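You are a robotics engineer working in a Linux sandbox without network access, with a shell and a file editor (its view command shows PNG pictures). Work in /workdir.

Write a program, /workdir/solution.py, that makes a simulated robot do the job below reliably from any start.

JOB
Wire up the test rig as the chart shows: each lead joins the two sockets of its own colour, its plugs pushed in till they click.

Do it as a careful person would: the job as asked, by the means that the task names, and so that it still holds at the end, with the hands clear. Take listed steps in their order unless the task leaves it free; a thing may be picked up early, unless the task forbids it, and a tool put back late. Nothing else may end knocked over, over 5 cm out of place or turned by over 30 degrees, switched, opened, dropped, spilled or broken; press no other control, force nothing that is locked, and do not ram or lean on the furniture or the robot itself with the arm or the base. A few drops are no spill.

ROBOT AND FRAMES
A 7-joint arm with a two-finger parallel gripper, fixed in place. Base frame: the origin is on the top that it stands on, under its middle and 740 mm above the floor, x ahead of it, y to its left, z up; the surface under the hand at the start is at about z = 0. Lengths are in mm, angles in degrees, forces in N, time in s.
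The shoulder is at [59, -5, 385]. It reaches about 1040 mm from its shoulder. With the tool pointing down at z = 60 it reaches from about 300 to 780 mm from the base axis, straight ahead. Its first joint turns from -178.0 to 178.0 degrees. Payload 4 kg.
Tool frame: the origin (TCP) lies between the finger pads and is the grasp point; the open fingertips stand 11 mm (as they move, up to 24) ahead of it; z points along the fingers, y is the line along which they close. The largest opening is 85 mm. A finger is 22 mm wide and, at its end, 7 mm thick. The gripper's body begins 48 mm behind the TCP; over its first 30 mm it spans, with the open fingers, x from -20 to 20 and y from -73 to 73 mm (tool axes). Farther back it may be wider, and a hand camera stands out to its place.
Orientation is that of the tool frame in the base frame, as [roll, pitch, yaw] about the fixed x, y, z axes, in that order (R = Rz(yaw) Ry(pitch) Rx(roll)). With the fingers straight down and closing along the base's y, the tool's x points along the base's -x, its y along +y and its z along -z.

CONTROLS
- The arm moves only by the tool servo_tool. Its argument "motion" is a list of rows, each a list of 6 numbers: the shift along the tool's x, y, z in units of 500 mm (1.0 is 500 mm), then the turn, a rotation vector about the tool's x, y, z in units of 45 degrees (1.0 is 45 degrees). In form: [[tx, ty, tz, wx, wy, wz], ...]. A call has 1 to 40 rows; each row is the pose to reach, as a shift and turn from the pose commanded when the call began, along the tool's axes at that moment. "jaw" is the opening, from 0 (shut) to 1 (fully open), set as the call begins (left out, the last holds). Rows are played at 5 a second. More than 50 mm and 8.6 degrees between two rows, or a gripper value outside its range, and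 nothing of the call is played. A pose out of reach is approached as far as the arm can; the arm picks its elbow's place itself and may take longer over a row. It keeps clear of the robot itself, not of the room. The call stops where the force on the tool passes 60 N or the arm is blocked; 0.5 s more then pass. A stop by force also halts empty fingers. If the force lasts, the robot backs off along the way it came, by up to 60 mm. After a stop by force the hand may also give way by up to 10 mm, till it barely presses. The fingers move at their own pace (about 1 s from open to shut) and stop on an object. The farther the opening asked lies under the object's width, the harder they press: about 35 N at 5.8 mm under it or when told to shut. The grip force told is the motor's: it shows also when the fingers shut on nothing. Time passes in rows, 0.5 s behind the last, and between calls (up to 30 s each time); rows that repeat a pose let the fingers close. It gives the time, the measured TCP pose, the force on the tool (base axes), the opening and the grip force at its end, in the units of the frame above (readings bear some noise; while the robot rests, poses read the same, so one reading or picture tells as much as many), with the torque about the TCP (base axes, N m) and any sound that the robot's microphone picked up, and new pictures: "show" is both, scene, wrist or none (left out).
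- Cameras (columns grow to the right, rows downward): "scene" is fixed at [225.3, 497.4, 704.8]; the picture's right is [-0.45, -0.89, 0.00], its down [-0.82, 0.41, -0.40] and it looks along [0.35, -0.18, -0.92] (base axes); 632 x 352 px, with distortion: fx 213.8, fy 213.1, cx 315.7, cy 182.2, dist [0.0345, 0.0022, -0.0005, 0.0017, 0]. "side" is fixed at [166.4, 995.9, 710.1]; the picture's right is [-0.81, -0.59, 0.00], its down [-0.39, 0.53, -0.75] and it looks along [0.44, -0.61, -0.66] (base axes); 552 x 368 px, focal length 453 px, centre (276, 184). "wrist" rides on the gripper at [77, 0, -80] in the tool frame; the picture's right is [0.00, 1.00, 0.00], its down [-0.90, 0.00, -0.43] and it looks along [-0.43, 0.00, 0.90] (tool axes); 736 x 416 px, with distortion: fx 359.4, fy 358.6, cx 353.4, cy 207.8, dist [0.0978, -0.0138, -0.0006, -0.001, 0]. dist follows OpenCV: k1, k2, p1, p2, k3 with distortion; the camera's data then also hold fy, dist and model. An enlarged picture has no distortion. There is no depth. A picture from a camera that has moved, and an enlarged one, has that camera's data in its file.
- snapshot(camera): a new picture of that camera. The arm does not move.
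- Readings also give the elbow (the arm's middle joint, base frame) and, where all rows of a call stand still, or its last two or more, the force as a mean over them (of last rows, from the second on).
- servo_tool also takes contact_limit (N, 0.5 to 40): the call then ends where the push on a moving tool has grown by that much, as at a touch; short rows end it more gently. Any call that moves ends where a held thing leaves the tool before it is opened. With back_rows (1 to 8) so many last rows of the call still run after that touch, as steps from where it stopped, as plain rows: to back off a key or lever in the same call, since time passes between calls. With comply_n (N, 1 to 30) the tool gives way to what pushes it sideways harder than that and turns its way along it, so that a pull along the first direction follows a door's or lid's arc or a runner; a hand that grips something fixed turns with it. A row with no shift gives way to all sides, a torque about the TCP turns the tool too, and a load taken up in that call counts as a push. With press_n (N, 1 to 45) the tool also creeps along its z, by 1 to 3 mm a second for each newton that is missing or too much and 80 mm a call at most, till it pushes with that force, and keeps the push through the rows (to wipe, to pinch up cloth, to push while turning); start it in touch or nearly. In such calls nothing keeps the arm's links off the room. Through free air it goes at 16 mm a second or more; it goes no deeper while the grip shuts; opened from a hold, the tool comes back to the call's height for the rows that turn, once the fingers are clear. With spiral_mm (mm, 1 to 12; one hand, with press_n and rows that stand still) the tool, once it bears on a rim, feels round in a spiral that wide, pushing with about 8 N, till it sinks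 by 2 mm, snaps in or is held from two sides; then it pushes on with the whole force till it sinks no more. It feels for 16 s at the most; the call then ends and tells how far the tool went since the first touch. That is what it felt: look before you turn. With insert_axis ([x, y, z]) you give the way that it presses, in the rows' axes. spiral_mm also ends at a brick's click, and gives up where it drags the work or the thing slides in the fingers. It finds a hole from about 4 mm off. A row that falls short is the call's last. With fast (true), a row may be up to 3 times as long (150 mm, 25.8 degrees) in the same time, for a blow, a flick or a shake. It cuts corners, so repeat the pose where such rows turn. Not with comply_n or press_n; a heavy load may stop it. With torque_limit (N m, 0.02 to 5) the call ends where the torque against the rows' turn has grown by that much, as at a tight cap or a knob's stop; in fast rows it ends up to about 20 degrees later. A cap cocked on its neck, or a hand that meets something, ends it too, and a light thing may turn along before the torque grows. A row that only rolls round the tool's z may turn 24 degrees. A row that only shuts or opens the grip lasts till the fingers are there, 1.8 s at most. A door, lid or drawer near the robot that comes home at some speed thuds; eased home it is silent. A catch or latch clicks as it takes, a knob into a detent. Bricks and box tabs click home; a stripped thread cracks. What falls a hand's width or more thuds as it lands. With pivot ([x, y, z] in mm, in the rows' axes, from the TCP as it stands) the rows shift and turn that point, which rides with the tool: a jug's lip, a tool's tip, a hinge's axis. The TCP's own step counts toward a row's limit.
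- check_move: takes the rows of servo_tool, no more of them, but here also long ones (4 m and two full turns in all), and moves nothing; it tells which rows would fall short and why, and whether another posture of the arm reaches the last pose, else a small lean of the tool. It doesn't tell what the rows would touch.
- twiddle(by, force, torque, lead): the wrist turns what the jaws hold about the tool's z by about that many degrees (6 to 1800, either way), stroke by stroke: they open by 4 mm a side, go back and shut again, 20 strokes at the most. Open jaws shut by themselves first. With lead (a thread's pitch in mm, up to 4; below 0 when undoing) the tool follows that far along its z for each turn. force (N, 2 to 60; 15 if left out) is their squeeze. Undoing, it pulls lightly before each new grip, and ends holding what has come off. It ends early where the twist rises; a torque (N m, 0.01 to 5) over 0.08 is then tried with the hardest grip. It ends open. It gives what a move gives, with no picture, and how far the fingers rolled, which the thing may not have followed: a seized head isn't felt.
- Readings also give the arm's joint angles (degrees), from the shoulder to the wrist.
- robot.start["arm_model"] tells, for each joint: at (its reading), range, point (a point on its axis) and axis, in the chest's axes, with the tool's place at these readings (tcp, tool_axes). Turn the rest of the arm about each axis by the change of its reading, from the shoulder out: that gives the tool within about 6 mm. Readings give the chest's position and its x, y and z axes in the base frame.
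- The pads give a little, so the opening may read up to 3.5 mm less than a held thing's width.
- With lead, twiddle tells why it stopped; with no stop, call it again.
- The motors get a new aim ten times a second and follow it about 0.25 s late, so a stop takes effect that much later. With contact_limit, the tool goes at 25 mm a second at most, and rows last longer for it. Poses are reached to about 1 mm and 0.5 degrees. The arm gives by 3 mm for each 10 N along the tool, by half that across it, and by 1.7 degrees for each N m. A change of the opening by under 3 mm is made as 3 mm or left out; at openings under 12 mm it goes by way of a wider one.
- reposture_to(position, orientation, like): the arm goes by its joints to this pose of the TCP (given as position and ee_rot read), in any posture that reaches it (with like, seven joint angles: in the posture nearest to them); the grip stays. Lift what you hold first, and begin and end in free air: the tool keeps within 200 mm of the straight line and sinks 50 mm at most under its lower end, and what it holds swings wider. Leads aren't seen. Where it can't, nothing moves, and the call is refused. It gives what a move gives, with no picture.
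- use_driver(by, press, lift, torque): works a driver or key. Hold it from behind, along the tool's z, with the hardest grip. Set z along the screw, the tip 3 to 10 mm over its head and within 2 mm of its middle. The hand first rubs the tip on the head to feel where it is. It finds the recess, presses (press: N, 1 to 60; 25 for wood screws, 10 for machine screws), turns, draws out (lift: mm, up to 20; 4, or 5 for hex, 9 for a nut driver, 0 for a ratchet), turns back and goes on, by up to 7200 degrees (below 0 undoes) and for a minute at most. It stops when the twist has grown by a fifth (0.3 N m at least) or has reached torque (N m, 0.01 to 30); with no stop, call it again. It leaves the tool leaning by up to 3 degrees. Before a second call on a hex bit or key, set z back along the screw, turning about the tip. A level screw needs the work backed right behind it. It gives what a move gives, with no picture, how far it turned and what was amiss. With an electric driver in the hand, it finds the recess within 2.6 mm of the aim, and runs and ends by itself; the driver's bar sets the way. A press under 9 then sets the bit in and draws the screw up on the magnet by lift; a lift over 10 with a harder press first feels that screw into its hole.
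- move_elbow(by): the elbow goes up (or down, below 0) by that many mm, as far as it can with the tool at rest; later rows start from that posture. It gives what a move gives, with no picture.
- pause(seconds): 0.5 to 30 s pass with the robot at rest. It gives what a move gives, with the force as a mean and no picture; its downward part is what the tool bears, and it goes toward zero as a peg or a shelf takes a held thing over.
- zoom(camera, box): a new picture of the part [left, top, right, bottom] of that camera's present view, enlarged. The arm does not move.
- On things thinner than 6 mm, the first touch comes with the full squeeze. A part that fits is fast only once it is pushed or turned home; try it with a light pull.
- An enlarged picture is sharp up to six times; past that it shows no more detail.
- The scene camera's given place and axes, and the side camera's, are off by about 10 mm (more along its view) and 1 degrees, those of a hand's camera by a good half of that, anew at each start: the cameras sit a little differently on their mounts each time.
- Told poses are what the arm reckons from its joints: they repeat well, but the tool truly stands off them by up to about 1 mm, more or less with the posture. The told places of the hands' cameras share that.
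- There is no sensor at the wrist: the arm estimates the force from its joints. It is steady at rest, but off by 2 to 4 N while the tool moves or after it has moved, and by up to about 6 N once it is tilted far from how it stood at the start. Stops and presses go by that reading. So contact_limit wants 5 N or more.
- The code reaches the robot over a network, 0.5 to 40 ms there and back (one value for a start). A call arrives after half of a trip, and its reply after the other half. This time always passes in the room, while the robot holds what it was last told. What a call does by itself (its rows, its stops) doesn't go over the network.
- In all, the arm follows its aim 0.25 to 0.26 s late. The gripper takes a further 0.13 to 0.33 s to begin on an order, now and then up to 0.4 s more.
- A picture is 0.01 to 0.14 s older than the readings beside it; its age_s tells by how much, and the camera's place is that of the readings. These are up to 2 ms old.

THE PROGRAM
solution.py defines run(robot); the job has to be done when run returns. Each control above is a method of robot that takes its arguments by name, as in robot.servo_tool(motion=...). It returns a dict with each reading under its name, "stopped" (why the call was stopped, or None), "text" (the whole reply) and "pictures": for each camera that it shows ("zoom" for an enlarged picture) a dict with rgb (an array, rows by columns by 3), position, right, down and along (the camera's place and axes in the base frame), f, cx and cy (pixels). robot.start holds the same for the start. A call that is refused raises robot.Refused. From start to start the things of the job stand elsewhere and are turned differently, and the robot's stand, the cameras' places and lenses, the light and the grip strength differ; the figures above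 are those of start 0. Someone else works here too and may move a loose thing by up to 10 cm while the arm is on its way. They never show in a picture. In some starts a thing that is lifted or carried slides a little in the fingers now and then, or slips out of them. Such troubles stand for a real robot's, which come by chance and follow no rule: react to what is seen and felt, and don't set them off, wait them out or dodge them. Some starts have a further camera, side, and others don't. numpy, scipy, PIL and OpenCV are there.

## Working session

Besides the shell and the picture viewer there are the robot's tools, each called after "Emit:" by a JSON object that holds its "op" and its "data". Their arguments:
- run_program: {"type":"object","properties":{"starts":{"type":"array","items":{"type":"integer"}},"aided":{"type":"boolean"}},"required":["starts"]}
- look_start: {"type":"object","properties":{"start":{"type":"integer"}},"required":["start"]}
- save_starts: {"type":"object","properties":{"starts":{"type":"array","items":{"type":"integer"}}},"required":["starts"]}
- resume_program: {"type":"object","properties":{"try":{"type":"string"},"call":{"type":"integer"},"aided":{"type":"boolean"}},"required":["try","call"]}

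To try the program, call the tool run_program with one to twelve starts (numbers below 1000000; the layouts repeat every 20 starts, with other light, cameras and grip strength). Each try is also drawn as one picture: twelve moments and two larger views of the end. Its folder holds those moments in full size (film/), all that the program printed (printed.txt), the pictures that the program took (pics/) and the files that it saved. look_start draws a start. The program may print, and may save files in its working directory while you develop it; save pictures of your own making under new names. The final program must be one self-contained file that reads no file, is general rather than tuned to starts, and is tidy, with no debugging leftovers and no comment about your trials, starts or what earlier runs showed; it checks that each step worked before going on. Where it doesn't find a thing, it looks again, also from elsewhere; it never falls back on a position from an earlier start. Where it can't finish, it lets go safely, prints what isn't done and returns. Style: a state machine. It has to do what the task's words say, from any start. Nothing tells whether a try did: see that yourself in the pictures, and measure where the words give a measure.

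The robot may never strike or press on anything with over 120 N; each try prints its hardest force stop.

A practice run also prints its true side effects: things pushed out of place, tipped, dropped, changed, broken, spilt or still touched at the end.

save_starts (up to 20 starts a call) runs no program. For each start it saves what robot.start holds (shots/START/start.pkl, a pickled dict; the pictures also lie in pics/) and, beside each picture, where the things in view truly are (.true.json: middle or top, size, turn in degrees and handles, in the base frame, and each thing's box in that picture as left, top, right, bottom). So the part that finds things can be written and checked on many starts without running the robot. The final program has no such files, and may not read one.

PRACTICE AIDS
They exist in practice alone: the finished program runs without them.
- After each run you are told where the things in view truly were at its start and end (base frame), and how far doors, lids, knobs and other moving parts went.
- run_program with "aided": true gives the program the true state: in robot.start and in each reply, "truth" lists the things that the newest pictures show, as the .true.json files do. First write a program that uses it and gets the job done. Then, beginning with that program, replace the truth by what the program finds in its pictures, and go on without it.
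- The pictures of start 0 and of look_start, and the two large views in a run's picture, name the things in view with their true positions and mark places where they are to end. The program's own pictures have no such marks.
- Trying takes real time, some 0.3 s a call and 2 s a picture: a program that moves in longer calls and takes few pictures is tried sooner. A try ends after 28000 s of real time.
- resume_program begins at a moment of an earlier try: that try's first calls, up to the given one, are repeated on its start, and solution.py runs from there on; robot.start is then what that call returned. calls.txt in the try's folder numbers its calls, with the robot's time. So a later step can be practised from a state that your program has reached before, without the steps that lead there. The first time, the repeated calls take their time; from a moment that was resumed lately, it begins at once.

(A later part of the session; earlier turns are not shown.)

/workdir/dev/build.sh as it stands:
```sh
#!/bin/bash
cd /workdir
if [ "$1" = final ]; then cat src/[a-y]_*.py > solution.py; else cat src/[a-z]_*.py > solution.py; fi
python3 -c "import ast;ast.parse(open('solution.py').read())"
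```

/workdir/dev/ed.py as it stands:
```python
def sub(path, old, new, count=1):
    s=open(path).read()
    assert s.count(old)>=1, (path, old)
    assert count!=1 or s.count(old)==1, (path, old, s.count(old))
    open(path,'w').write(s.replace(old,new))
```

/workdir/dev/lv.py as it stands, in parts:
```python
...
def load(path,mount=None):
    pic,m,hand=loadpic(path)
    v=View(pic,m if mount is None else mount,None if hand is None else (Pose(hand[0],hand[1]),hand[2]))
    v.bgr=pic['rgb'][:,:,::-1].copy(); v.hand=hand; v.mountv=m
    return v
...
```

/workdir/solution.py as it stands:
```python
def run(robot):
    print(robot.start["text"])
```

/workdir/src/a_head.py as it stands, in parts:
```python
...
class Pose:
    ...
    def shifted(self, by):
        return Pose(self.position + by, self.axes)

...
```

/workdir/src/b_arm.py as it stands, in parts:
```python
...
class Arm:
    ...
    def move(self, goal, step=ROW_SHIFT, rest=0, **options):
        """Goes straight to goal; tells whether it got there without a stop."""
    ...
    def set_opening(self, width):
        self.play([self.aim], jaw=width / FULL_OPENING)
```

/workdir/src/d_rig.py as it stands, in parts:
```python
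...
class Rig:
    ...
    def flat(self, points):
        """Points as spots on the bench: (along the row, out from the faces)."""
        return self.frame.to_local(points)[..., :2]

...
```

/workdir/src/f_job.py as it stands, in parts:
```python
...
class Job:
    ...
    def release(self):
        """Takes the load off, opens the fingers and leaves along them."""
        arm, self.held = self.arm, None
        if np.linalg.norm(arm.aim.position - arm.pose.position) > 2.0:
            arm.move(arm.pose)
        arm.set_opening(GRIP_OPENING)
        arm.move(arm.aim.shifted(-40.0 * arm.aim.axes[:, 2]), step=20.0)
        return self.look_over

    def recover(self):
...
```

Emit:
{"op": "resume_program", "data": {"try": "026_start3202", "call": 152}}

```text
start 3202: the program ran to its end; ended at 238 s after 0 calls; force stops 0; side effects: rig yellow lead b is still touched; picture: runs/038_start3202/film.png
truly, at the start (base frame, mm): blue lead middle [281.0, 507.0, 4.0]; blue plug middle [292.0, 402.0, 7.0], turned 167.0 degrees; blue plug middle [223.0, 419.0, 6.0], turned 165.0 degrees; red lead middle [520.0, 471.0, 3.0]; red plug middle [560.0, 374.0, 6.0], turned -177.0 degrees; red plug middle [491.0, 370.0, 6.0], turned -177.0 degrees; yellow lead middle [685.0, 510.0, 3.0]; yellow plug middle [705.0, 407.0, 6.0], turned 171.0 degrees; yellow plug middle [636.0, 417.0, 6.0], turned 172.0 degrees; green lead middle [362.0, 449.0, 3.0]; green plug middle [399.0, 350.0, 6.0], turned -179.0 degrees; green plug middle [329.0, 348.0, 6.0], turned -179.0 degrees; wiring chart middle [386.0, 54.0, 133.0], turned -167.0 degrees
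truly, at the end (base frame, mm): blue lead middle [253.0, 510.0, 3.0]; blue plug middle [289.0, 402.0, 6.0], turned -180.0 degrees; blue plug middle [200.0, 419.0, 6.0], turned 174.0 degrees; red lead middle [520.0, 471.0, 3.0]; red plug middle [560.0, 374.0, 6.0], turned -177.0 degrees; red plug middle [491.0, 370.0, 6.0], turned -177.0 degrees; yellow lead middle [363.0, 459.0, 11.0]; yellow plug middle [520.0, 473.0, 7.0], turned -99.0 degrees; yellow plug middle [310.0, 319.0, 40.0], turned -180.0 degrees; green lead middle [327.0, 396.0, 21.0]; green plug middle [448.0, 313.0, 40.0], turned -180.0 degrees; green plug middle [210.0, 313.0, 40.0], turned 180.0 degrees; wiring chart middle [386.0, 54.0, 133.0], turned -167.0 degrees
time: 238.1
position: [309.8, 323.7, 58.8]
ee_rot: [179.9, -0.6, 90.2]
contact_force: [0.3, 1.2, -0.5]
moment: [-0.12, 0.21, 0.04]
grip_width: 12.3
gripper_force: 29.0
joint angles: [54.9, 47.6, 4.2, 114.9, -11.5, 17.3, 49.1]
elbow: [242.9, 251.0, 668.0]
joints allow a turn about the tool's z of: [280.0, -200.0]
chest position: [0.1, 0.0, 384.7]
chest axes: [[1.0, 0.0, 0.0], [0.0, 1.0, 0.0], [0.0, 0.0, 1.0]]
stopped in row 12: the force on the tool changed by as much as was asked; the commanded pose now lies on the row's line, as far along as the tool got
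```

Emit:
{"op": "resume_program", "data": {"try": "026_start3202", "call": 153}}

```text
start 3202: the program ran to its end; ended at 243 s after 0 calls; force stops 0; side effects: rig yellow lead b is still touched; picture: runs/039_start3202/film.png
truly, at the start (base frame, mm): blue lead middle [281.0, 507.0, 4.0]; blue plug middle [292.0, 402.0, 7.0], turned 167.0 degrees; blue plug middle [223.0, 419.0, 6.0], turned 165.0 degrees; red lead middle [520.0, 471.0, 3.0]; red plug middle [560.0, 374.0, 6.0], turned -177.0 degrees; red plug middle [491.0, 370.0, 6.0], turned -177.0 degrees; yellow lead middle [685.0, 510.0, 3.0]; yellow plug middle [705.0, 407.0, 6.0], turned 171.0 degrees; yellow plug middle [636.0, 417.0, 6.0], turned 172.0 degrees; green lead middle [362.0, 449.0, 3.0]; green plug middle [399.0, 350.0, 6.0], turned -179.0 degrees; green plug middle [329.0, 348.0, 6.0], turned -179.0 degrees; wiring chart middle [386.0, 54.0, 133.0], turned -167.0 degrees
truly, at the end (base frame, mm): blue lead middle [253.0, 510.0, 3.0]; blue plug middle [289.0, 402.0, 6.0], turned -180.0 degrees; blue plug middle [200.0, 419.0, 6.0], turned 174.0 degrees; red lead middle [520.0, 471.0, 3.0]; red plug middle [560.0, 374.0, 6.0], turned -177.0 degrees; red plug middle [491.0, 370.0, 6.0], turned -177.0 degrees; yellow lead middle [363.0, 456.0, 11.0]; yellow plug middle [520.0, 473.0, 7.0], turned -99.0 degrees; yellow plug middle [310.0, 313.0, 40.0], turned 180.0 degrees; green lead middle [327.0, 395.0, 21.0]; green plug middle [448.0, 313.0, 40.0], turned -180.0 degrees; green plug middle [210.0, 313.0, 40.0], turned 180.0 degrees; wiring chart middle [386.0, 54.0, 133.0], turned -167.0 degrees
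time: 243.0
position: [309.8, 310.2, 59.1]
ee_rot: [179.7, -0.1, 90.0]
contact_force: [-0.1, 0.4, -0.6]
moment: [0.01, 0.27, 0.01]
grip_width: 12.7
gripper_force: 29.0
joint angles: [54.1, 47.2, 4.2, 116.6, -10.7, 16.3, 49.1]
elbow: [245.9, 247.0, 670.0]
joints allow a turn about the tool's z of: [280.0, -200.0]
chest position: [0.1, 0.0, 384.7]
chest axes: [[1.0, 0.0, 0.0], [0.0, 1.0, 0.0], [0.0, 0.0, 1.0]]
heard: snap
stopped in row 22: the force on the tool changed by as much as was asked; the commanded pose now lies on the row's line, as far along as the tool got
```

Emit:
{"op": "resume_program", "data": {"try": "026_start3202", "call": 154}}

```text
start 3202: the program ran to its end; ended at 244 s after 0 calls; force stops 0; side effects: none; picture: runs/040_start3202/film.png
truly, at the start (base frame, mm): blue lead middle [281.0, 507.0, 4.0]; blue plug middle [292.0, 402.0, 7.0], turned 167.0 degrees; blue plug middle [223.0, 419.0, 6.0], turned 165.0 degrees; red lead middle [520.0, 471.0, 3.0]; red plug middle [560.0, 374.0, 6.0], turned -177.0 degrees; red plug middle [491.0, 370.0, 6.0], turned -177.0 degrees; yellow lead middle [685.0, 510.0, 3.0]; yellow plug middle [705.0, 407.0, 6.0], turned 171.0 degrees; yellow plug middle [636.0, 417.0, 6.0], turned 172.0 degrees; green lead middle [362.0, 449.0, 3.0]; green plug middle [399.0, 350.0, 6.0], turned -179.0 degrees; green plug middle [329.0, 348.0, 6.0], turned -179.0 degrees; wiring chart middle [386.0, 54.0, 133.0], turned -167.0 degrees
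truly, at the end (base frame, mm): blue lead middle [253.0, 510.0, 3.0]; blue plug middle [289.0, 402.0, 6.0], turned -180.0 degrees; blue plug middle [200.0, 419.0, 6.0], turned 174.0 degrees; red lead middle [520.0, 471.0, 3.0]; red plug middle [560.0, 374.0, 6.0], turned -177.0 degrees; red plug middle [491.0, 370.0, 6.0], turned -177.0 degrees; yellow lead middle [363.0, 456.0, 11.0]; yellow plug middle [520.0, 472.0, 7.0], turned -99.0 degrees; yellow plug middle [310.0, 313.0, 40.0], turned 180.0 degrees; green lead middle [327.0, 395.0, 21.0]; green plug middle [448.0, 313.0, 40.0], turned -180.0 degrees; green plug middle [210.0, 313.0, 40.0], turned 180.0 degrees; wiring chart middle [386.0, 54.0, 133.0], turned -167.0 degrees
time: 244.1
position: [309.7, 310.2, 59.1]
ee_rot: [179.8, -0.1, 90.0]
contact_force: [-0.3, 0.7, -0.3]
mean force: [-0.13, 0.47, -0.43]
moment: [-0.13, 0.23, 0.01]
grip_width: 22.0
gripper_force: 0.0
joint angles: [54.1, 47.2, 4.2, 116.6, -10.7, 16.3, 49.1]
elbow: [246.0, 247.0, 670.0]
joints allow a turn about the tool's z of: [280.0, -200.0]
chest position: [0.1, 0.0, 384.7]
chest axes: [[1.0, 0.0, 0.0], [0.0, 1.0, 0.0], [0.0, 0.0, 1.0]]
```

Emit:
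{"op": "resume_program", "data": {"try": "026_start3202", "call": 155}}

```text
start 3202: the program ran to its end; ended at 245 s after 0 calls; force stops 1, the hardest at 60 N; side effects: none; picture: runs/041_start3202/film.png
truly, at the start (base frame, mm): blue lead middle [281.0, 507.0, 4.0]; blue plug middle [292.0, 402.0, 7.0], turned 167.0 degrees; blue plug middle [223.0, 419.0, 6.0], turned 165.0 degrees; red lead middle [520.0, 471.0, 3.0]; red plug middle [560.0, 374.0, 6.0], turned -177.0 degrees; red plug middle [491.0, 370.0, 6.0], turned -177.0 degrees; yellow lead middle [685.0, 510.0, 3.0]; yellow plug middle [705.0, 407.0, 6.0], turned 171.0 degrees; yellow plug middle [636.0, 417.0, 6.0], turned 172.0 degrees; green lead middle [362.0, 449.0, 3.0]; green plug middle [399.0, 350.0, 6.0], turned -179.0 degrees; green plug middle [329.0, 348.0, 6.0], turned -179.0 degrees; wiring chart middle [386.0, 54.0, 133.0], turned -167.0 degrees
truly, at the end (base frame, mm): blue lead middle [253.0, 510.0, 3.0]; blue plug middle [289.0, 402.0, 6.0], turned -180.0 degrees; blue plug middle [200.0, 419.0, 6.0], turned 174.0 degrees; red lead middle [520.0, 471.0, 3.0]; red plug middle [560.0, 374.0, 6.0], turned -177.0 degrees; red plug middle [491.0, 370.0, 6.0], turned -177.0 degrees; yellow lead middle [363.0, 456.0, 11.0]; yellow plug middle [520.0, 472.0, 7.0], turned -99.0 degrees; yellow plug middle [310.0, 313.0, 40.0], turned 180.0 degrees; green lead middle [327.0, 395.0, 21.0]; green plug middle [448.0, 313.0, 40.0], turned -180.0 degrees; green plug middle [210.0, 313.0, 40.0], turned 180.0 degrees; wiring chart middle [386.0, 54.0, 133.0], turned -167.0 degrees
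time: 245.1
position: [310.0, 310.4, 85.0]
ee_rot: [179.4, -0.6, 90.0]
contact_force: [1.8, -0.5, -1.1]
moment: [-0.06, 0.39, 0.05]
grip_width: 22.0
gripper_force: 0.1
joint angles: [54.3, 43.3, 4.8, 117.3, -10.1, 18.9, 48.7]
elbow: [232.9, 232.0, 691.0]
joints allow a turn about the tool's z of: [280.0, -200.0]
chest position: [0.1, 0.0, 384.7]
chest axes: [[1.0, 0.0, 0.0], [0.0, 1.0, 0.0], [0.0, 0.0, 1.0]]
stops so far: 1, the hardest at 60 N
stopped in row 2: the force on the tool passed its limit at 60 N (the readings are from after the stop); the commanded pose is now the measured one
```

```bash
cd /workdir; ls runs/041_start3202 runs/041_start3202/film; python3 - <<'E'
import json,glob,cv2,numpy as np
fs=sorted(glob.glob('runs/026_start3202/pics/*_wrist.json'))[:16]
print(json.load(open(fs[0])).keys())
ims=[]
for f in fs:
    d=json.load(open(f)); P=np.array(d['position']); 
    q=np.array([310,285,75.])-P
    x,y,z=q@d['right'],q@d['down'],q@d['along']
    if z<50: continue
    u,v=d['cx']+d['f']*x/z,d['cy']+d['f']*y/z
    im=cv2.imread(f.replace('.json','.png'))
    r=int(80*d['f']/z)
    if 30<u<700 and 30<v<390:
        c=cv2.getRectSubPix(im,(2*r,2*r),(u,v)); c=cv2.resize(c,(400,400),interpolation=cv2.INTER_CUBIC)
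        c=(255*(c/255.)**0.55).astype(np.uint8); ims.append(c)
print(len(ims))
while len(ims)%4: ims.append(ims[0]*0)
cv2.imwrite('dev/a.png',np.vstack([np.hstack(ims[i:i+4]) for i in range(0,min(len(ims),12),4)]))
E
```

```text
runs/041_start3202:
calls.txt
film
film.png
printed.txt
solution.py

runs/041_start3202/film:
00_235s.png
01_235s.png
02_235s.png
03_235s.png
04_235s.png
05_235s.png
06_245s.png
07_245s.png
08_245s.png
09_245s.png
10_245s.png
11_245s.png
dict_keys(['position', 'right', 'down', 'along', 'f', 'cx', 'cy', 'fy', 'dist', 'model', 'age_s'])
11
```

View /workdir/dev/a.png

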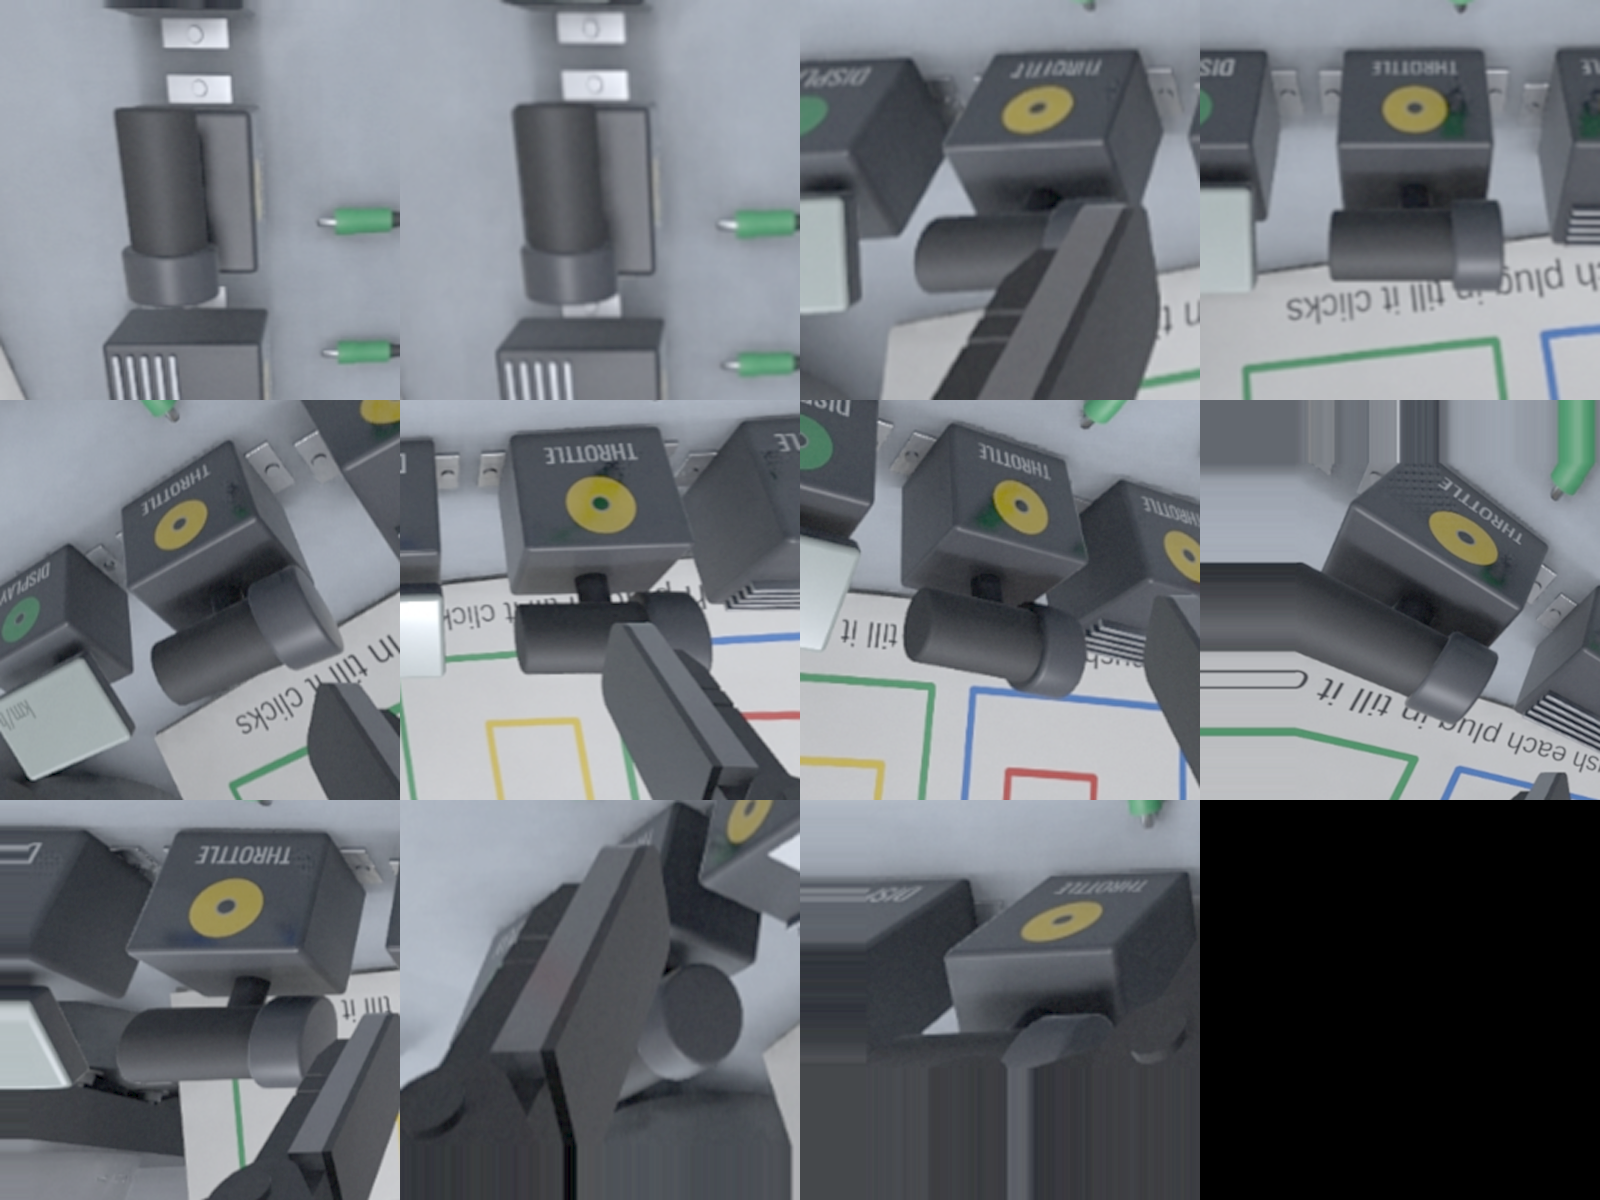

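```bash
cd /workdir; cat src/e_plan.py
```

```text
# ------------------------------------------------------------------- grips

@dataclass
class Bench:
    """What lies before the rig: the loose plugs, and each lead's points in space."""
    plugs: list
    cords: dict

    def of_colour(self, colour):
        return [plug for plug in self.plugs if plug.colour == colour]


LAY_IN, PLUG_IN, PRESS_HOME, PARK, HAUL = "lay in", "plug in", "press home", "park", "haul"


@dataclass
class Task:
    """LAY_IN: lift the whole lead by the plug, land its other end at spot, and push the plug in.
    PLUG_IN: push in a plug of a lead that has been laid out.
    PRESS_HOME: push on a plug that stands proud of its socket.
    PARK: move the plug out of the way, to spot.
    HAUL: lift the lead by its cord and lay it out; plug stands for the piece of cord."""
    kind: str
    plug: Plug
    socket: Socket = None
    spot: np.ndarray = None
    laid_out: bool = False

    @property
    def seated(self):
        return self.socket is not None and self.socket.filled


@dataclass
class Grip:
    pose: Pose
    cost: float


def hand_size(back, opening):
    """Half sizes of the hand along the tool's x and y, at distances back from the fingertips."""
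    return (np.interp(back, (10, 14, 36, 38, 100, 120), (11, 13.5, 13.5, 20, 20, 40)),
            np.interp(back, (0, 10, 14, 50, 72), (7.5, 8, 15, 33, 60)) + opening / 2.0)


def hand_outline():
    """Points on the edges of the hand and its camera, in the tool frame; the fingertips first."""
    back = np.arange(0.0, 200.0, 6.0)
    edge = np.column_stack([*hand_size(back, GRIP_OPENING), FINGER_TIP - back])
    corners = edge[:, None] * np.array([(1, 1, 1), (1, -1, 1), (-1, 1, 1), (-1, -1, 1)])
    return np.vstack([corners.reshape(-1, 3), list(itertools.product((55, 102), (-24, 24), (-56, -104)))])


def grip_styles():
    """(cost, lean, roll, back, side, bite), cheapest first.  The fingers take the plug back of
    its middle and side of its axis, and their tips pass that axis by bite."""
    styles = itertools.product(range(-28, 25, 4), np.arange(-10.0, 10.1, 2.5), (5.0, 2.0, 8.0, 11.0),
                               (0.0, -2.5, 2.5), (4.6, 2.2))
    return sorted((abs(lean) / 14.0 + abs(roll) / 8.0 + (back - 5.0) ** 2 / 24.0 + abs(side) / 10.0
                   + (4.6 - bite) / 2.0, lean, roll, back, side, bite) for lean, roll, back, side, bite in styles)


HAND = hand_outline()
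FINGERTIPS = HAND[:4]
GRIP_STYLES = grip_styles()


def intrusion(pose, points):
    """How deep each point of a cord lies in the way of the fingers."""
    x, y, z = pose.to_local(points).T
    width, breadth = hand_size(FINGER_TIP - z, GRIP_OPENING)
    depth = np.minimum.reduce([FINGER_TIP - z, width - abs(x), breadth - abs(y)]) + CORD_RADIUS
    return np.clip(depth, 0.0, 4.0)


def obstacles(rig, bench, plug):
    """Points of leads around the plug, with how much it matters to touch each."""
    points, weights = [], []
    for colour, cord in bench.cords.items():
        offset = cord - plug.centre
        keep = np.linalg.norm(offset[:, :2], axis=1) < 70.0
        if colour == plug.colour:
            along = np.clip(offset @ plug.axis, -36.0, PLUG_HALF)
            keep &= np.linalg.norm((offset - np.outer(along, plug.axis))[:, :2], axis=1) > 10.0
        points.append(cord[keep])
        weights.append(np.where(cord[keep, 2] > 12.0, 0.04 if rig.filled(colour) else 0.02, 0.01))
    for socket in rig.sockets:
        if socket.filled and socket.gap(plug) > 12.0:
            points.append(socket.centre + [rig.frame.axes @ (side, out, 4.0)
                                           for side in (-7.0, 7.0) for out in np.arange(2.0, 50.0, 4.0)])
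            weights.append(np.ones(len(points[-1])))
    return np.concatenate(points), np.concatenate(weights)


def carrying_pose(arm, held, place, heading, level=True):
    """The tool's pose that brings the held plug to place, its cord towards heading."""
    return arm.upright(lambda axes: place - axes @ held.centre, heading, held.pitch, rolls_only=level)


def firm(held):
    """Whether the pads hold the plug's body along a line, so that it can't swivel under a push."""
    span = np.clip(held.centre[0] + np.array([-BODY_HALF, BODY_HALF]), -PAD_HALF, PAD_HALF)
    bites = FINGER_TIP - held.centre[2] - (span - held.centre[0]) * held.axis[2] / held.axis[0]
    return bites.min() > 1.5 and np.ptp(span) > 15.0


def can_insert(arm, rig, held, socket):
    pose = carrying_pose(arm, held, socket.centre + (BODY_HALF - 0.5) * rig.normal, rig.heading)
    return pose is not None and rig.room(pose.to_base(HAND)) > 1.5


def plan_grip(arm, rig, bench, task):
    """The best grip for the task, or None.  One that has to be changed on the way costs more."""
    plug, floor = task.plug, -0.8 if task.kind == HAUL else 1.0
    points, weights = obstacles(rig, bench, plug)
    best, fits = None, {}
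    for cost, lean, roll, back, side, bite in GRIP_STYLES:
        if best and cost >= best.cost:
            break
        axes = tool_axes(bearing(-plug.axis), lean + plug.pitch - LYING_PITCH, roll)
        pose = Pose(plug.centre - back * plug.axis - axes @ (0.0, side, FINGER_TIP - bite), axes)
        lack = max(floor - pose.to_base(FINGERTIPS)[:, 2].min(), 0.0) / -axes[2, 2]
        pose = pose.shifted(-lack * axes[:, 2])
        if (bite - lack + 8.0 * abs(np.tan(np.radians(lean))) < 2.0 or not arm.in_reach(pose)
                or rig.room(pose.to_base(HAND)) < 2.0):
            continue
        cost += lack / 3.0 + intrusion(pose, points) @ weights
        if task.kind not in (PARK, HAUL):
            held = plug.in_frame(pose)
            if firm(held) and (lean, back) not in fits:
                fits[lean, back] = can_insert(arm, rig, held, task.socket)
            cost += 0.0 if firm(held) and fits[lean, back] else 2.5
        if best is None or cost < best.cost:
            best = Grip(pose, cost)
    return best


# ------------------------------------------------------------ order of work

SPOTS = np.array(list(itertools.product(np.arange(-360.0, 301.0, 15.0), np.arange(60.0, 181.0, 15.0))))
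LYING_SPAN = 0.8 * CORD_LENGTH
PLUG_ROOM = 18.0


def socket_for(rig, bench, plug):
    """The socket for a loose plug.  A cord keeps its bend, so the plug from
    which it bends to the right belongs in the left socket."""
    towards = plug.axis
    for other in bench.of_colour(plug.colour)[:2]:
        if other is not plug:
            chord = other.centre - plug.centre
            crossed = chord @ (chord - 80.0 * (other.axis - plug.axis)) < 0
            towards = -chord if crossed else chord
    bend = np.cross(towards, bench.cords[plug.colour].mean(0) - plug.centre)[2]
    return rig.empty(plug.colour)[0 if bend > 0 else -1]


def clear_of_wired(rig, colour, spots):
    """By how much plugs at the spots keep out of the loop that the lead makes once it is plugged in."""
    low, high = (rig.along(socket) for socket in rig.of_colour(colour))
    half = (high - low) / 2.0 + 10.0
    radius = min(half, 85.0)
    depth = BODY_HALF + PLUG_HALF + (CORD_LENGTH - high + low) / 2.0 + 0.43 * radius
    beyond = abs(spots - ((low + high) / 2.0, 0.0)) - (half - radius, depth - radius)
    return np.linalg.norm(np.maximum(beyond, 0.0), axis=1) - radius - PLUG_ROOM


def clear_of_loose(rig, bench, colour, spots):
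    """By how much the spots keep out of the loop that the lead makes while it is loose."""
    cord = rig.flat(bench.cords[colour])
    cord = cord[cord[:, 1] > 15.0]
    if len(cord) < 100 or rig.filled(colour):
        return np.full(len(spots), np.inf)
    sides = ConvexHull(cord).equations
    return (spots @ sides[:, :2].T + sides[:, 2]).max(1)


def spot_costs(arm, rig, bench, colour, axis=(0.0, 1.0)):
    """How badly each of SPOTS suits a plug that lies along axis: for other
    leads near it, above all raised ones, and for the arm's reach."""
    others = np.concatenate([cord for c, cord in bench.cords.items() if c != colour] + [[UP * 50.0]])

    def room(points):
        tree = cKDTree(rig.flat(points))
        return np.minimum.reduce([tree.query(SPOTS + np.multiply(axis, k * PLUG_ROOM))[0] for k in (-1, 0, 1)])

    distance = np.linalg.norm(SPOTS - rig.flat(arm.shoulder), axis=1)
    return (1.5 * ramp(room(others), 34.0, 8.0) + 1.5 * ramp(room(others[others[:, 2] > 12.0]), 44.0, 12.0)
            + 3.0 * ramp(distance, REACH[1] - 10.0, REACH[1] + 70.0))


def free_spot(arm, rig, bench, colour, near):
    """A spot near the given one where a plug can lie clear of the other leads."""
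    costs = spot_costs(arm, rig, bench, colour) + np.linalg.norm(SPOTS - near, axis=1) / 45.0
    for socket in rig.filled(colour):
        costs += 10.0 * (np.linalg.norm(SPOTS - rig.flat(socket.centre), axis=1) > LYING_SPAN)
    return SPOTS[costs.argmin()]


def landing(arm, rig, bench, socket, history):
    """The cost and the best spot for a lead's loose end while its other end is in the socket.
    A slack cord can throw that end aside, so each further try favours a new spot, farther off."""
    other = next(s for s in rig.of_colour(socket.colour) if s is not socket)
    offsets = SPOTS - rig.flat(socket.centre)
    slack = LYING_SPAN - np.linalg.norm(offsets, axis=1)
    costs = spot_costs(arm, rig, bench, socket.colour, (1.0, 0.0)) + np.linalg.norm(
        SPOTS - (rig.along(other), 150.0), axis=1) / 300.0
    for task in history:
        if task.kind == LAY_IN and task.socket is socket:
            costs += 0.6 * ramp(np.linalg.norm(SPOTS - task.spot, axis=1), 50.0, 10.0) + ramp(slack, 8.0, 40.0)
    fits = ((offsets[:, 0] * np.sign(rig.along(other) - rig.along(socket)) > 120.0)
            & (offsets[:, 1] > 100.0) & (slack > 0.0))
    return costs[fits].min(), SPOTS[fits][costs[fits].argmin()]


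def parking(arm, rig, bench, colour, earlier):
    """The cost of having a lead wait for the earlier ones, and the first task that prepares for it, if any.
    Its plugs must not lie on a lead that is lifted, and one of them must stay uncovered."""
    plugs = sorted(bench.of_colour(colour)[:2], key=rig.along)
    if len(plugs) < 2 or not earlier:
        return 0.0, None
    now = rig.flat([plug.centre for plug in plugs])
    upset = np.min([clear_of_loose(rig, bench, other, now) for other in earlier], 0) < 0.0
    covered = np.min([clear_of_wired(rig, other, now) for other in earlier], 0) < 0.0
    if not upset.any() and not covered.all():
        return 0.8 * covered.sum(), None
    free = np.min([np.minimum(clear_of_wired(rig, other, SPOTS), clear_of_loose(rig, bench, other, SPOTS))
                   for other in HUES if other in earlier or rig.filled(other)], 0) > 10.0
    suit = spot_costs(arm, rig, bench, colour)[free] + ramp(SPOTS[free, 1], 140.0, 260.0)
    places = [np.vstack([spot, SPOTS[free]]) for spot in now]
    costs = [np.append(stay, 1.0 + suit + np.linalg.norm(SPOTS[free] - spot, axis=1) / 200.0)
             for spot, stay in zip(now, np.where(upset, np.inf, 0.8 * covered))]
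    apart = places[1][None] - places[0][:, None]
    total = costs[0][:, None] + costs[1][None] + abs(apart[..., 1]) / 200.0
    total[(apart[..., 0] < 50.0) | (np.linalg.norm(apart, axis=2) > 220.0)] = total[0, 0] = np.inf
    picks = np.unravel_index(total.argmin(), total.shape)
    if total[picks] > 8.0:
        return 8.0, None
    first = max((k for k in (0, 1) if picks[k]), key=lambda k: abs(places[k][picks[k], 0] - now[1 - k, 0]))
    return total[picks], Task(PARK, plugs[first], spot=places[first][picks[first]])


def cord_pieces(rig, bench, colour):
    """Straight pieces of a cord that lie on the bench."""
    cord = bench.cords[colour]
    cord = cord[rig.flat(cord)[:, 1] < 235.0]
    pieces = []
    for point in cord[::8]:
        around = cord[np.linalg.norm((cord - point)[:, :2], axis=1) < 14.0]
        if len(around) < 15 or any(np.linalg.norm(point - piece.centre) < 15.0 for piece in pieces):
            continue
        middle = np.median(around, 0)
        _, spread, axes = np.linalg.svd(around[:, :2] - middle[:2], full_matrices=False)
        if spread[1] < 0.25 * spread[0] and middle[2] < 6.5:
            axis = np.append(axes[0], 0.0)
            pieces.append(Plug(colour, np.append(middle[:2], CORD_RADIUS), axis * np.sign(-axis @ rig.normal)))
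    return pieces


def finishing_tasks(arm, rig, bench, history, colour):
    """(cost, task) for a lead that has one end in: plug in the other, or else take it out and lay it anew."""
    for plug in bench.of_colour(colour)[:1]:
        yield 0.0, Task(PLUG_IN, plug, rig.empty(colour)[0])
    socket = rig.filled(colour)[0]
    seated = Plug(colour, socket.centre + BODY_HALF * rig.normal, -rig.normal)
    yield 2.5, Task(LAY_IN, seated, socket, landing(arm, rig, bench, socket, history)[1])


def starting_tasks(arm, rig, bench, history, colour):
    """(cost, task) for a loose lead: lay it in by either plug, or else haul it into the open.
    A plug inside the loop of a wired lead would draw the whole cord under that one, and tug at it."""
    landings = {socket: landing(arm, rig, bench, socket, history) for socket in rig.empty(colour)}
    for plug in bench.of_colour(colour)[:2]:
        socket = socket_for(rig, bench, plug)
        fenced = any(clear_of_wired(rig, other, rig.flat([plug.centre]))[0] < -PLUG_ROOM
                     for other in HUES if not rig.empty(other))
        yield 0.5 * landings[socket][0] + 2.0 * fenced, Task(LAY_IN, plug, socket, landings[socket][1])
    socket = min(landings, key=lambda s: landings[s][0])
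    for piece in cord_pieces(rig, bench, colour):
        yield 4.5, Task(HAUL, piece, socket, landings[socket][1])


def next_tasks(arm, rig, bench, history):
    """(cost, task) for each way to go on.  A lead that has been begun is best finished first.
    The others are ordered so as to cover few loose plugs, those near their sockets first,
    and what is still in the way is parked."""
    for last in history[-1:]:
        if last.laid_out and not rig.filled(last.plug.colour):
            for plug in sorted(bench.of_colour(last.plug.colour)[:2], key=last.socket.gap)[:1]:
                yield -1.0, Task(PLUG_IN, plug, last.socket)
    begun = [colour for colour in HUES if rig.filled(colour) and rig.empty(colour)]
    for colour in begun:
        yield from finishing_tasks(arm, rig, bench, history, colour)
    loose = [colour for colour in HUES if not rig.filled(colour)]
    parked = collections.Counter(task.plug.colour for task in history if task.kind == PARK)
    park = functools.lru_cache(None)(lambda colour, earlier: parking(arm, rig, bench, colour, earlier))
    way = {colour: abs(sum(rig.along(plug) - rig.along(socket)
                           for plug, socket in zip(bench.of_colour(colour), rig.of_colour(colour))))
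           for colour in loose}
    costs = {order: sum(park(colour, frozenset(order[:k]))[0] - k * way[colour] / 2000.0
                        for k, colour in enumerate(order)) for order in itertools.permutations(loose)}
    for first in loose:
        order = min((order for order in costs if order[0] == first), key=costs.get)
        cost = costs[order] - min(costs.values()) + 7.0 * bool(begun)
        blockers = [park(colour, frozenset(order[:k]))[1] for k, colour in enumerate(order)
                    if k and parked[colour] < 4 and park(colour, frozenset([first]))[1]]
        blockers = [task for task in blockers if task]
        yield from ((cost + 0.3, task) for task in blockers)
        for more, task in starting_tasks(arm, rig, bench, history, first):
            yield cost + more + 5.0 * bool(blockers), task
```

```bash
cd /workdir; python3 - <<'E'
exec(open('dev/ed.py').read())
sub('src/f_job.py','''        """Takes the load off, opens the fingers and leaves along them."""
        arm, self.held = self.arm, None
        if np.linalg.norm(arm.aim.position - arm.pose.position) > 2.0:
            arm.move(arm.pose)
        arm.set_opening(GRIP_OPENING)
        arm.move(arm.aim.shifted(-40.0 * arm.aim.axes[:, 2]), step=20.0)
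        return self.look_over
''','''        """Takes the load off, opens the fingers, steps clear of the rig's fittings and leaves along the fingers."""
        arm, rig, self.held = self.arm, self.rig, None
        if np.linalg.norm(arm.aim.position - arm.pose.position) > 2.0:
            arm.move(arm.pose)
        arm.set_opening(GRIP_OPENING)
        for out in (22.0, 34.0):
            if (lack := out - rig.flat(arm.pose.position)[1]) > 0.0:
                arm.move(arm.aim.shifted(lack * rig.normal), step=4.0, contact_limit=12.0)
            if arm.move(arm.aim.shifted(-45.0 * arm.aim.axes[:, 2]), step=10.0, contact_limit=12.0):
                break
        return self.look_over
''')
E
dev/build.sh; awk 'length>120' src/f_job.py
```

```text
(no output)
```

Emit:
{"op": "run_program", "data": {"starts": [3202,17,30,53], "aided": true}}

```text
start 3202: the program ran to its end; ended at 586 s after 350 calls; force stops 0; side effects: none; picture: runs/042_start3202/film.png
truly, at the start (base frame, mm): blue lead middle [281.0, 507.0, 4.0]; blue plug middle [292.0, 402.0, 7.0], turned 167.0 degrees; blue plug middle [223.0, 419.0, 6.0], turned 165.0 degrees; red lead middle [520.0, 471.0, 3.0]; red plug middle [560.0, 374.0, 6.0], turned -177.0 degrees; red plug middle [491.0, 370.0, 6.0], turned -177.0 degrees; yellow lead middle [685.0, 510.0, 3.0]; yellow plug middle [705.0, 407.0, 6.0], turned 171.0 degrees; yellow plug middle [636.0, 417.0, 6.0], turned 172.0 degrees; green lead middle [362.0, 449.0, 3.0]; green plug middle [399.0, 350.0, 6.0], turned -179.0 degrees; green plug middle [329.0, 348.0, 6.0], turned -179.0 degrees; wiring chart middle [386.0, 54.0, 133.0], turned -167.0 degrees
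truly, at the end (base frame, mm): blue lead middle [607.0, 396.0, 23.0]; blue plug middle [730.0, 313.0, 40.0], turned -179.0 degrees; blue plug middle [492.0, 313.0, 40.0], turned 180.0 degrees; red lead middle [585.0, 409.0, 17.0]; red plug middle [630.0, 313.0, 40.0], turned -180.0 degrees; red plug middle [536.0, 313.0, 40.0], turned -180.0 degrees; yellow lead middle [356.0, 410.0, 19.0]; yellow plug middle [404.0, 313.0, 40.0], turned -180.0 degrees; yellow plug middle [310.0, 313.0, 40.0], turned 180.0 degrees; green lead middle [329.0, 394.0, 16.0]; green plug middle [448.0, 313.0, 40.0], turned -180.0 degrees; green plug middle [210.0, 313.0, 40.0], turned 180.0 degrees
lo su, Bp, G1+, G2+, Y1+, Y2+, R1+, R2+, B1+, B2+ ov ve fi

start 17: the program ran to its end; ended at 647 s after 386 calls; force stops 0; side effects: none; picture: runs/042_start17/film.png
truly, at the start (base frame, mm): blue lead middle [400.0, 684.0, 3.0]; blue plug middle [332.0, 604.0, 6.0], turned 120.0 degrees; blue plug middle [297.0, 664.0, 6.0], turned 120.0 degrees; red lead middle [415.0, 340.0, 2.0]; red plug middle [311.0, 314.0, 6.0], turned 87.0 degrees; red plug middle [322.0, 376.0, 6.0], turned 87.0 degrees; yellow lead middle [456.0, 231.0, -1.0]; yellow plug middle [360.0, 190.0, 6.0], turned 95.0 degrees; yellow plug middle [355.0, 258.0, 6.0], turned 94.0 degrees; green lead middle [409.0, 474.0, 3.0]; green plug middle [313.0, 427.0, 6.0], turned 94.0 degrees; green plug middle [310.0, 496.0, 6.0], turned 99.0 degrees; wiring chart middle [-99.0, 556.0, 133.0], turned 96.0 degrees
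truly, at the end (base frame, mm): blue lead middle [296.0, 291.0, 23.0]; blue plug middle [213.0, 170.0, 40.0], turned 90.0 degrees; blue plug middle [213.0, 408.0, 40.0], turned 90.0 degrees; red lead middle [309.0, 320.0, 16.0]; red plug middle [213.0, 270.0, 40.0], turned 90.0 degrees; red plug middle [213.0, 364.0, 40.0], turned 90.0 degrees; yellow lead middle [310.0, 540.0, 19.0]; yellow plug middle [213.0, 496.0, 40.0], turned 90.0 degrees; yellow plug middle [213.0, 590.0, 40.0], turned 90.0 degrees; green lead middle [293.0, 571.0, 15.0]; green plug middle [213.0, 452.0, 40.0], turned 90.0 degrees; green plug middle [213.0, 690.0, 40.0], turned 90.0 degrees; wiring chart middle [-99.0, 556.0, 133.0], turned 96.0 degrees
lo su, R1+, R2+, B1+, B2 L in la re, B2 L in la re, B2+, G1+, G2+, Y1+, Y2+ ov ve fi

start 30: the program ran to its end; ended at 605 s after 358 calls; force stops 0; side effects: none; picture: runs/042_start30/film.png
truly, at the start (base frame, mm): blue lead middle [289.0, 543.0, 1.0]; blue plug middle [290.0, 438.0, 6.0], turned 161.0 degrees; blue plug middle [225.0, 460.0, 6.0], turned 161.0 degrees; red lead middle [443.0, 461.0, 3.0]; red plug middle [531.0, 405.0, 6.0], turned -141.0 degrees; red plug middle [478.0, 361.0, 6.0], turned -142.0 degrees; yellow lead middle [669.0, 468.0, 3.0]; yellow plug middle [758.0, 412.0, 6.0], turned -142.0 degrees; yellow plug middle [704.0, 369.0, 6.0], turned -142.0 degrees; green lead middle [399.0, 455.0, 5.0]; green plug middle [419.0, 356.0, 7.0], turned 170.0 degrees; green plug middle [353.0, 359.0, 6.0], turned 175.0 degrees; wiring chart middle [432.0, 33.0, 133.0], turned 176.0 degrees
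truly, at the end (base frame, mm): blue lead middle [611.0, 396.0, 24.0]; blue plug middle [730.0, 313.0, 40.0], turned -179.0 degrees; blue plug middle [492.0, 314.0, 41.0], turned -180.0 degrees; red lead middle [581.0, 409.0, 17.0]; red plug middle [630.0, 313.0, 40.0], turned -180.0 degrees; red plug middle [536.0, 313.0, 40.0], turned -180.0 degrees; yellow lead middle [394.0, 376.0, 30.0]; yellow plug middle [310.0, 313.0, 40.0], turned 180.0 degrees; yellow plug middle [404.0, 313.0, 40.0], turned -179.0 degrees; green lead middle [328.0, 394.0, 16.0]; green plug middle [448.0, 313.0, 40.0], turned -179.0 degrees; green plug middle [210.0, 313.0, 40.0], turned 180.0 degrees; wiring chart middle [432.0, 33.0, 133.0], turned 176.0 degrees
lo su, G1+, G2+, R1+, R2+, B1+, B2+, Yc ap gr li ho out la re, Y1+, Y2+ ov ve fi

start 53: the program ran to its end; ended at 694 s after 406 calls; force stops 0; side effects: none; picture: runs/042_start53/film.png
truly, at the start (base frame, mm): blue lead middle [245.0, 528.0, 3.0]; blue plug middle [286.0, 428.0, 7.0], turned -176.0 degrees; blue plug middle [215.0, 429.0, 7.0], turned -176.0 degrees; red lead middle [480.0, 448.0, 3.0]; red plug middle [492.0, 344.0, 6.0], turned 167.0 degrees; red plug middle [424.0, 360.0, 6.0], turned 167.0 degrees; yellow lead middle [591.0, 548.0, 0.0]; yellow plug middle [623.0, 449.0, 6.0], turned 179.0 degrees; yellow plug middle [555.0, 450.0, 6.0], turned 179.0 degrees; green lead middle [249.0, 447.0, 3.0]; green plug middle [297.0, 353.0, 6.0], turned -173.0 degrees; green plug middle [228.0, 344.0, 6.0], turned -172.0 degrees
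truly, at the end (base frame, mm): blue lead middle [511.0, 396.0, 24.0]; blue plug middle [630.0, 314.0, 41.0], turned -179.0 degrees; blue plug middle [392.0, 313.0, 40.0], turned -180.0 degrees; red lead middle [488.0, 409.0, 18.0]; red plug middle [530.0, 313.0, 40.0], turned -180.0 degrees; red plug middle [436.0, 313.0, 40.0], turned 180.0 degrees; yellow lead middle [255.0, 410.0, 19.0]; yellow plug middle [304.0, 313.0, 40.0], turned -180.0 degrees; yellow plug middle [210.0, 313.0, 40.0], turned 180.0 degrees; green lead middle [228.0, 393.0, 16.0]; green plug middle [348.0, 313.0, 40.0], turned -180.0 degrees; green plug middle [110.0, 313.0, 40.0], turned 180.0 degrees; wiring chart middle [400.0, 27.0, 133.0], turned -170.0 degrees
lo su, R1 H in al pr4 pu re, R2+, R2+, B1+, Bu H in al pr2 pu re, B2+, G1+, G2+, Y1+, Y2+ ov ve fi
```

```bash
cd /workdir; for s in 3202 17 30 53; do echo == $s; grep -E "call [0-9]+ stop" runs/042_start$s/log.txt | grep -E "w2[0-9]" | cut -c1-160; done; grep -n -E "call [0-9]+ stop|after p|fit_held|hole_off" runs/042_start53/log.txt | head -30 | cut -c1-190
```

```text
== 3202
== 17
== 30
== 53
10:     fit_held_plug v23 [-4.9  0.  18.9] p-1.4 -> [-4.7  0.6 18.9] p-1.3 sc1.00 TRUE [-4.2 -0.8 19.6] p-2
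11:     hole_offset v24 0.07
12:     call 60 stop: stopped in row 9: LIMIT | heard None F[2.0, 2.1, 0.4] w12.2 at [159.1  26.1  58.4]
13:     call 63 stop: stopped in row 10: LIMIT | heard None F[0.0, 2.0, -0.6] w12.2 at [158.3  28.1  60.1]
14:     call 66 stop: stopped in row 9: LIMIT | heard None F[-0.2, 0.7, 0.3] w12.2 at [159.1  25.2  58.3]
15:     call 69 stop: stopped in row 11: LIMIT | heard None F[0.3, 2.3, 1.9] w12.2 at [159.1  28.8  62.9]
16:     after probe: tip-socket [-0.2 -3.8  0.9] rot [-179.8, -0.1, 89.8]
17:     call 70 stop: stopped in row 17: LIMIT | heard None F[0.5, 0.9, 1.0] w12.2 at [158.7  26.2  64.7]
18:     call 71 stop: stopped in row 31: LIMIT | heard None F[-0.4, -0.1, -0.9] w13.0 at [158.7  12.4  70.4]
19:     after push: tip-socket [  0.7 -20.3   8.7] rot [178.6, 0.3, 90.9]
27:     fit_held_plug v33 [-4.3  0.  20.5] p6.7 -> [-4.7  0.7 20.5] p6.5 sc1.00 TRUE [-3.7 -0.4 20.8] p8
28:     hole_offset v34 0.45
29:     call 102 stop: stopped in row 13: LIMIT | heard None F[-0.7, 1.1, 0.9] w12.2 at [159.   27.2  60. ]
30:     after probe: tip-socket [ 0.2 -4.2  0.8] rot [179.9, 7.5, 90.4]
31:     call 103 stop: stopped in row 24: LIMIT | heard snap F[-0.5, 0.6, 1.3] w13.0 at [159.2  14.4  60.1]
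32:     after push: tip-socket [  0.4 -17.    1. ] rot [179.6, 7.7, 90.1]
41:     fit_held_plug v43 [-4.3  0.  19.2] p-1.5 -> [-5.3  0.4 19.2] p-1.5 sc1.00 TRUE [-5.  -0.4 19.4] p-1
42:     hole_offset v44 0.0
43:     call 134 stop: stopped in row 10: LIMIT | heard None F[0.0, 1.0, 1.7] w12.2 at [65.2 26.2 59.2]
44:     after probe: tip-socket [-0.2 -2.8  0. ] rot [-180.0, -1.1, 90.1]
45:     call 135 stop: stopped in row 23: LIMIT | heard snap F[0.8, 2.2, 1.7] w13.0 at [65.  11.4 59.3]
46:     after push: tip-socket [ -0.1 -18.    0.7] rot [179.6, 0.0, 90.4]
55:     fit_held_plug v53 [-5.3  0.  20.3] p-1.6 -> [-4.7  1.  20.3] p-1.5 sc1.00 TRUE [-4.1  0.3 20.5] p-1
56:     hole_offset v54 0.2
57:     call 171 stop: stopped in row 14: LIMIT | heard None F[0.4, -0.2, 1.5] w12.2 at [259.1  23.6  60.1]
58:     after probe: tip-socket [ 0.3 -4.9  0.4] rot [-180.0, -0.4, 90.1]
59:     call 172 stop: stopped in row 19: LIMIT | heard snap F[-0.2, 0.5, 2.0] w12.2 at [258.8  18.4  60.3]
60:     after push: tip-socket [ 0.6 -9.9  0.4] rot [179.3, -0.8, 90.7]
70:     call 195 stop: None | heard pop F[-0.4, -1.1, 2.9] w12.2 at [258.5  54.2  58.9]
71:     fit_held_plug v62 [-5.2  0.  18.9] p-1.5 -> [-5.1  0.7 18.9] p-1.5 sc1.00 TRUE [-4.4  0.1 18.6] p-1
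```

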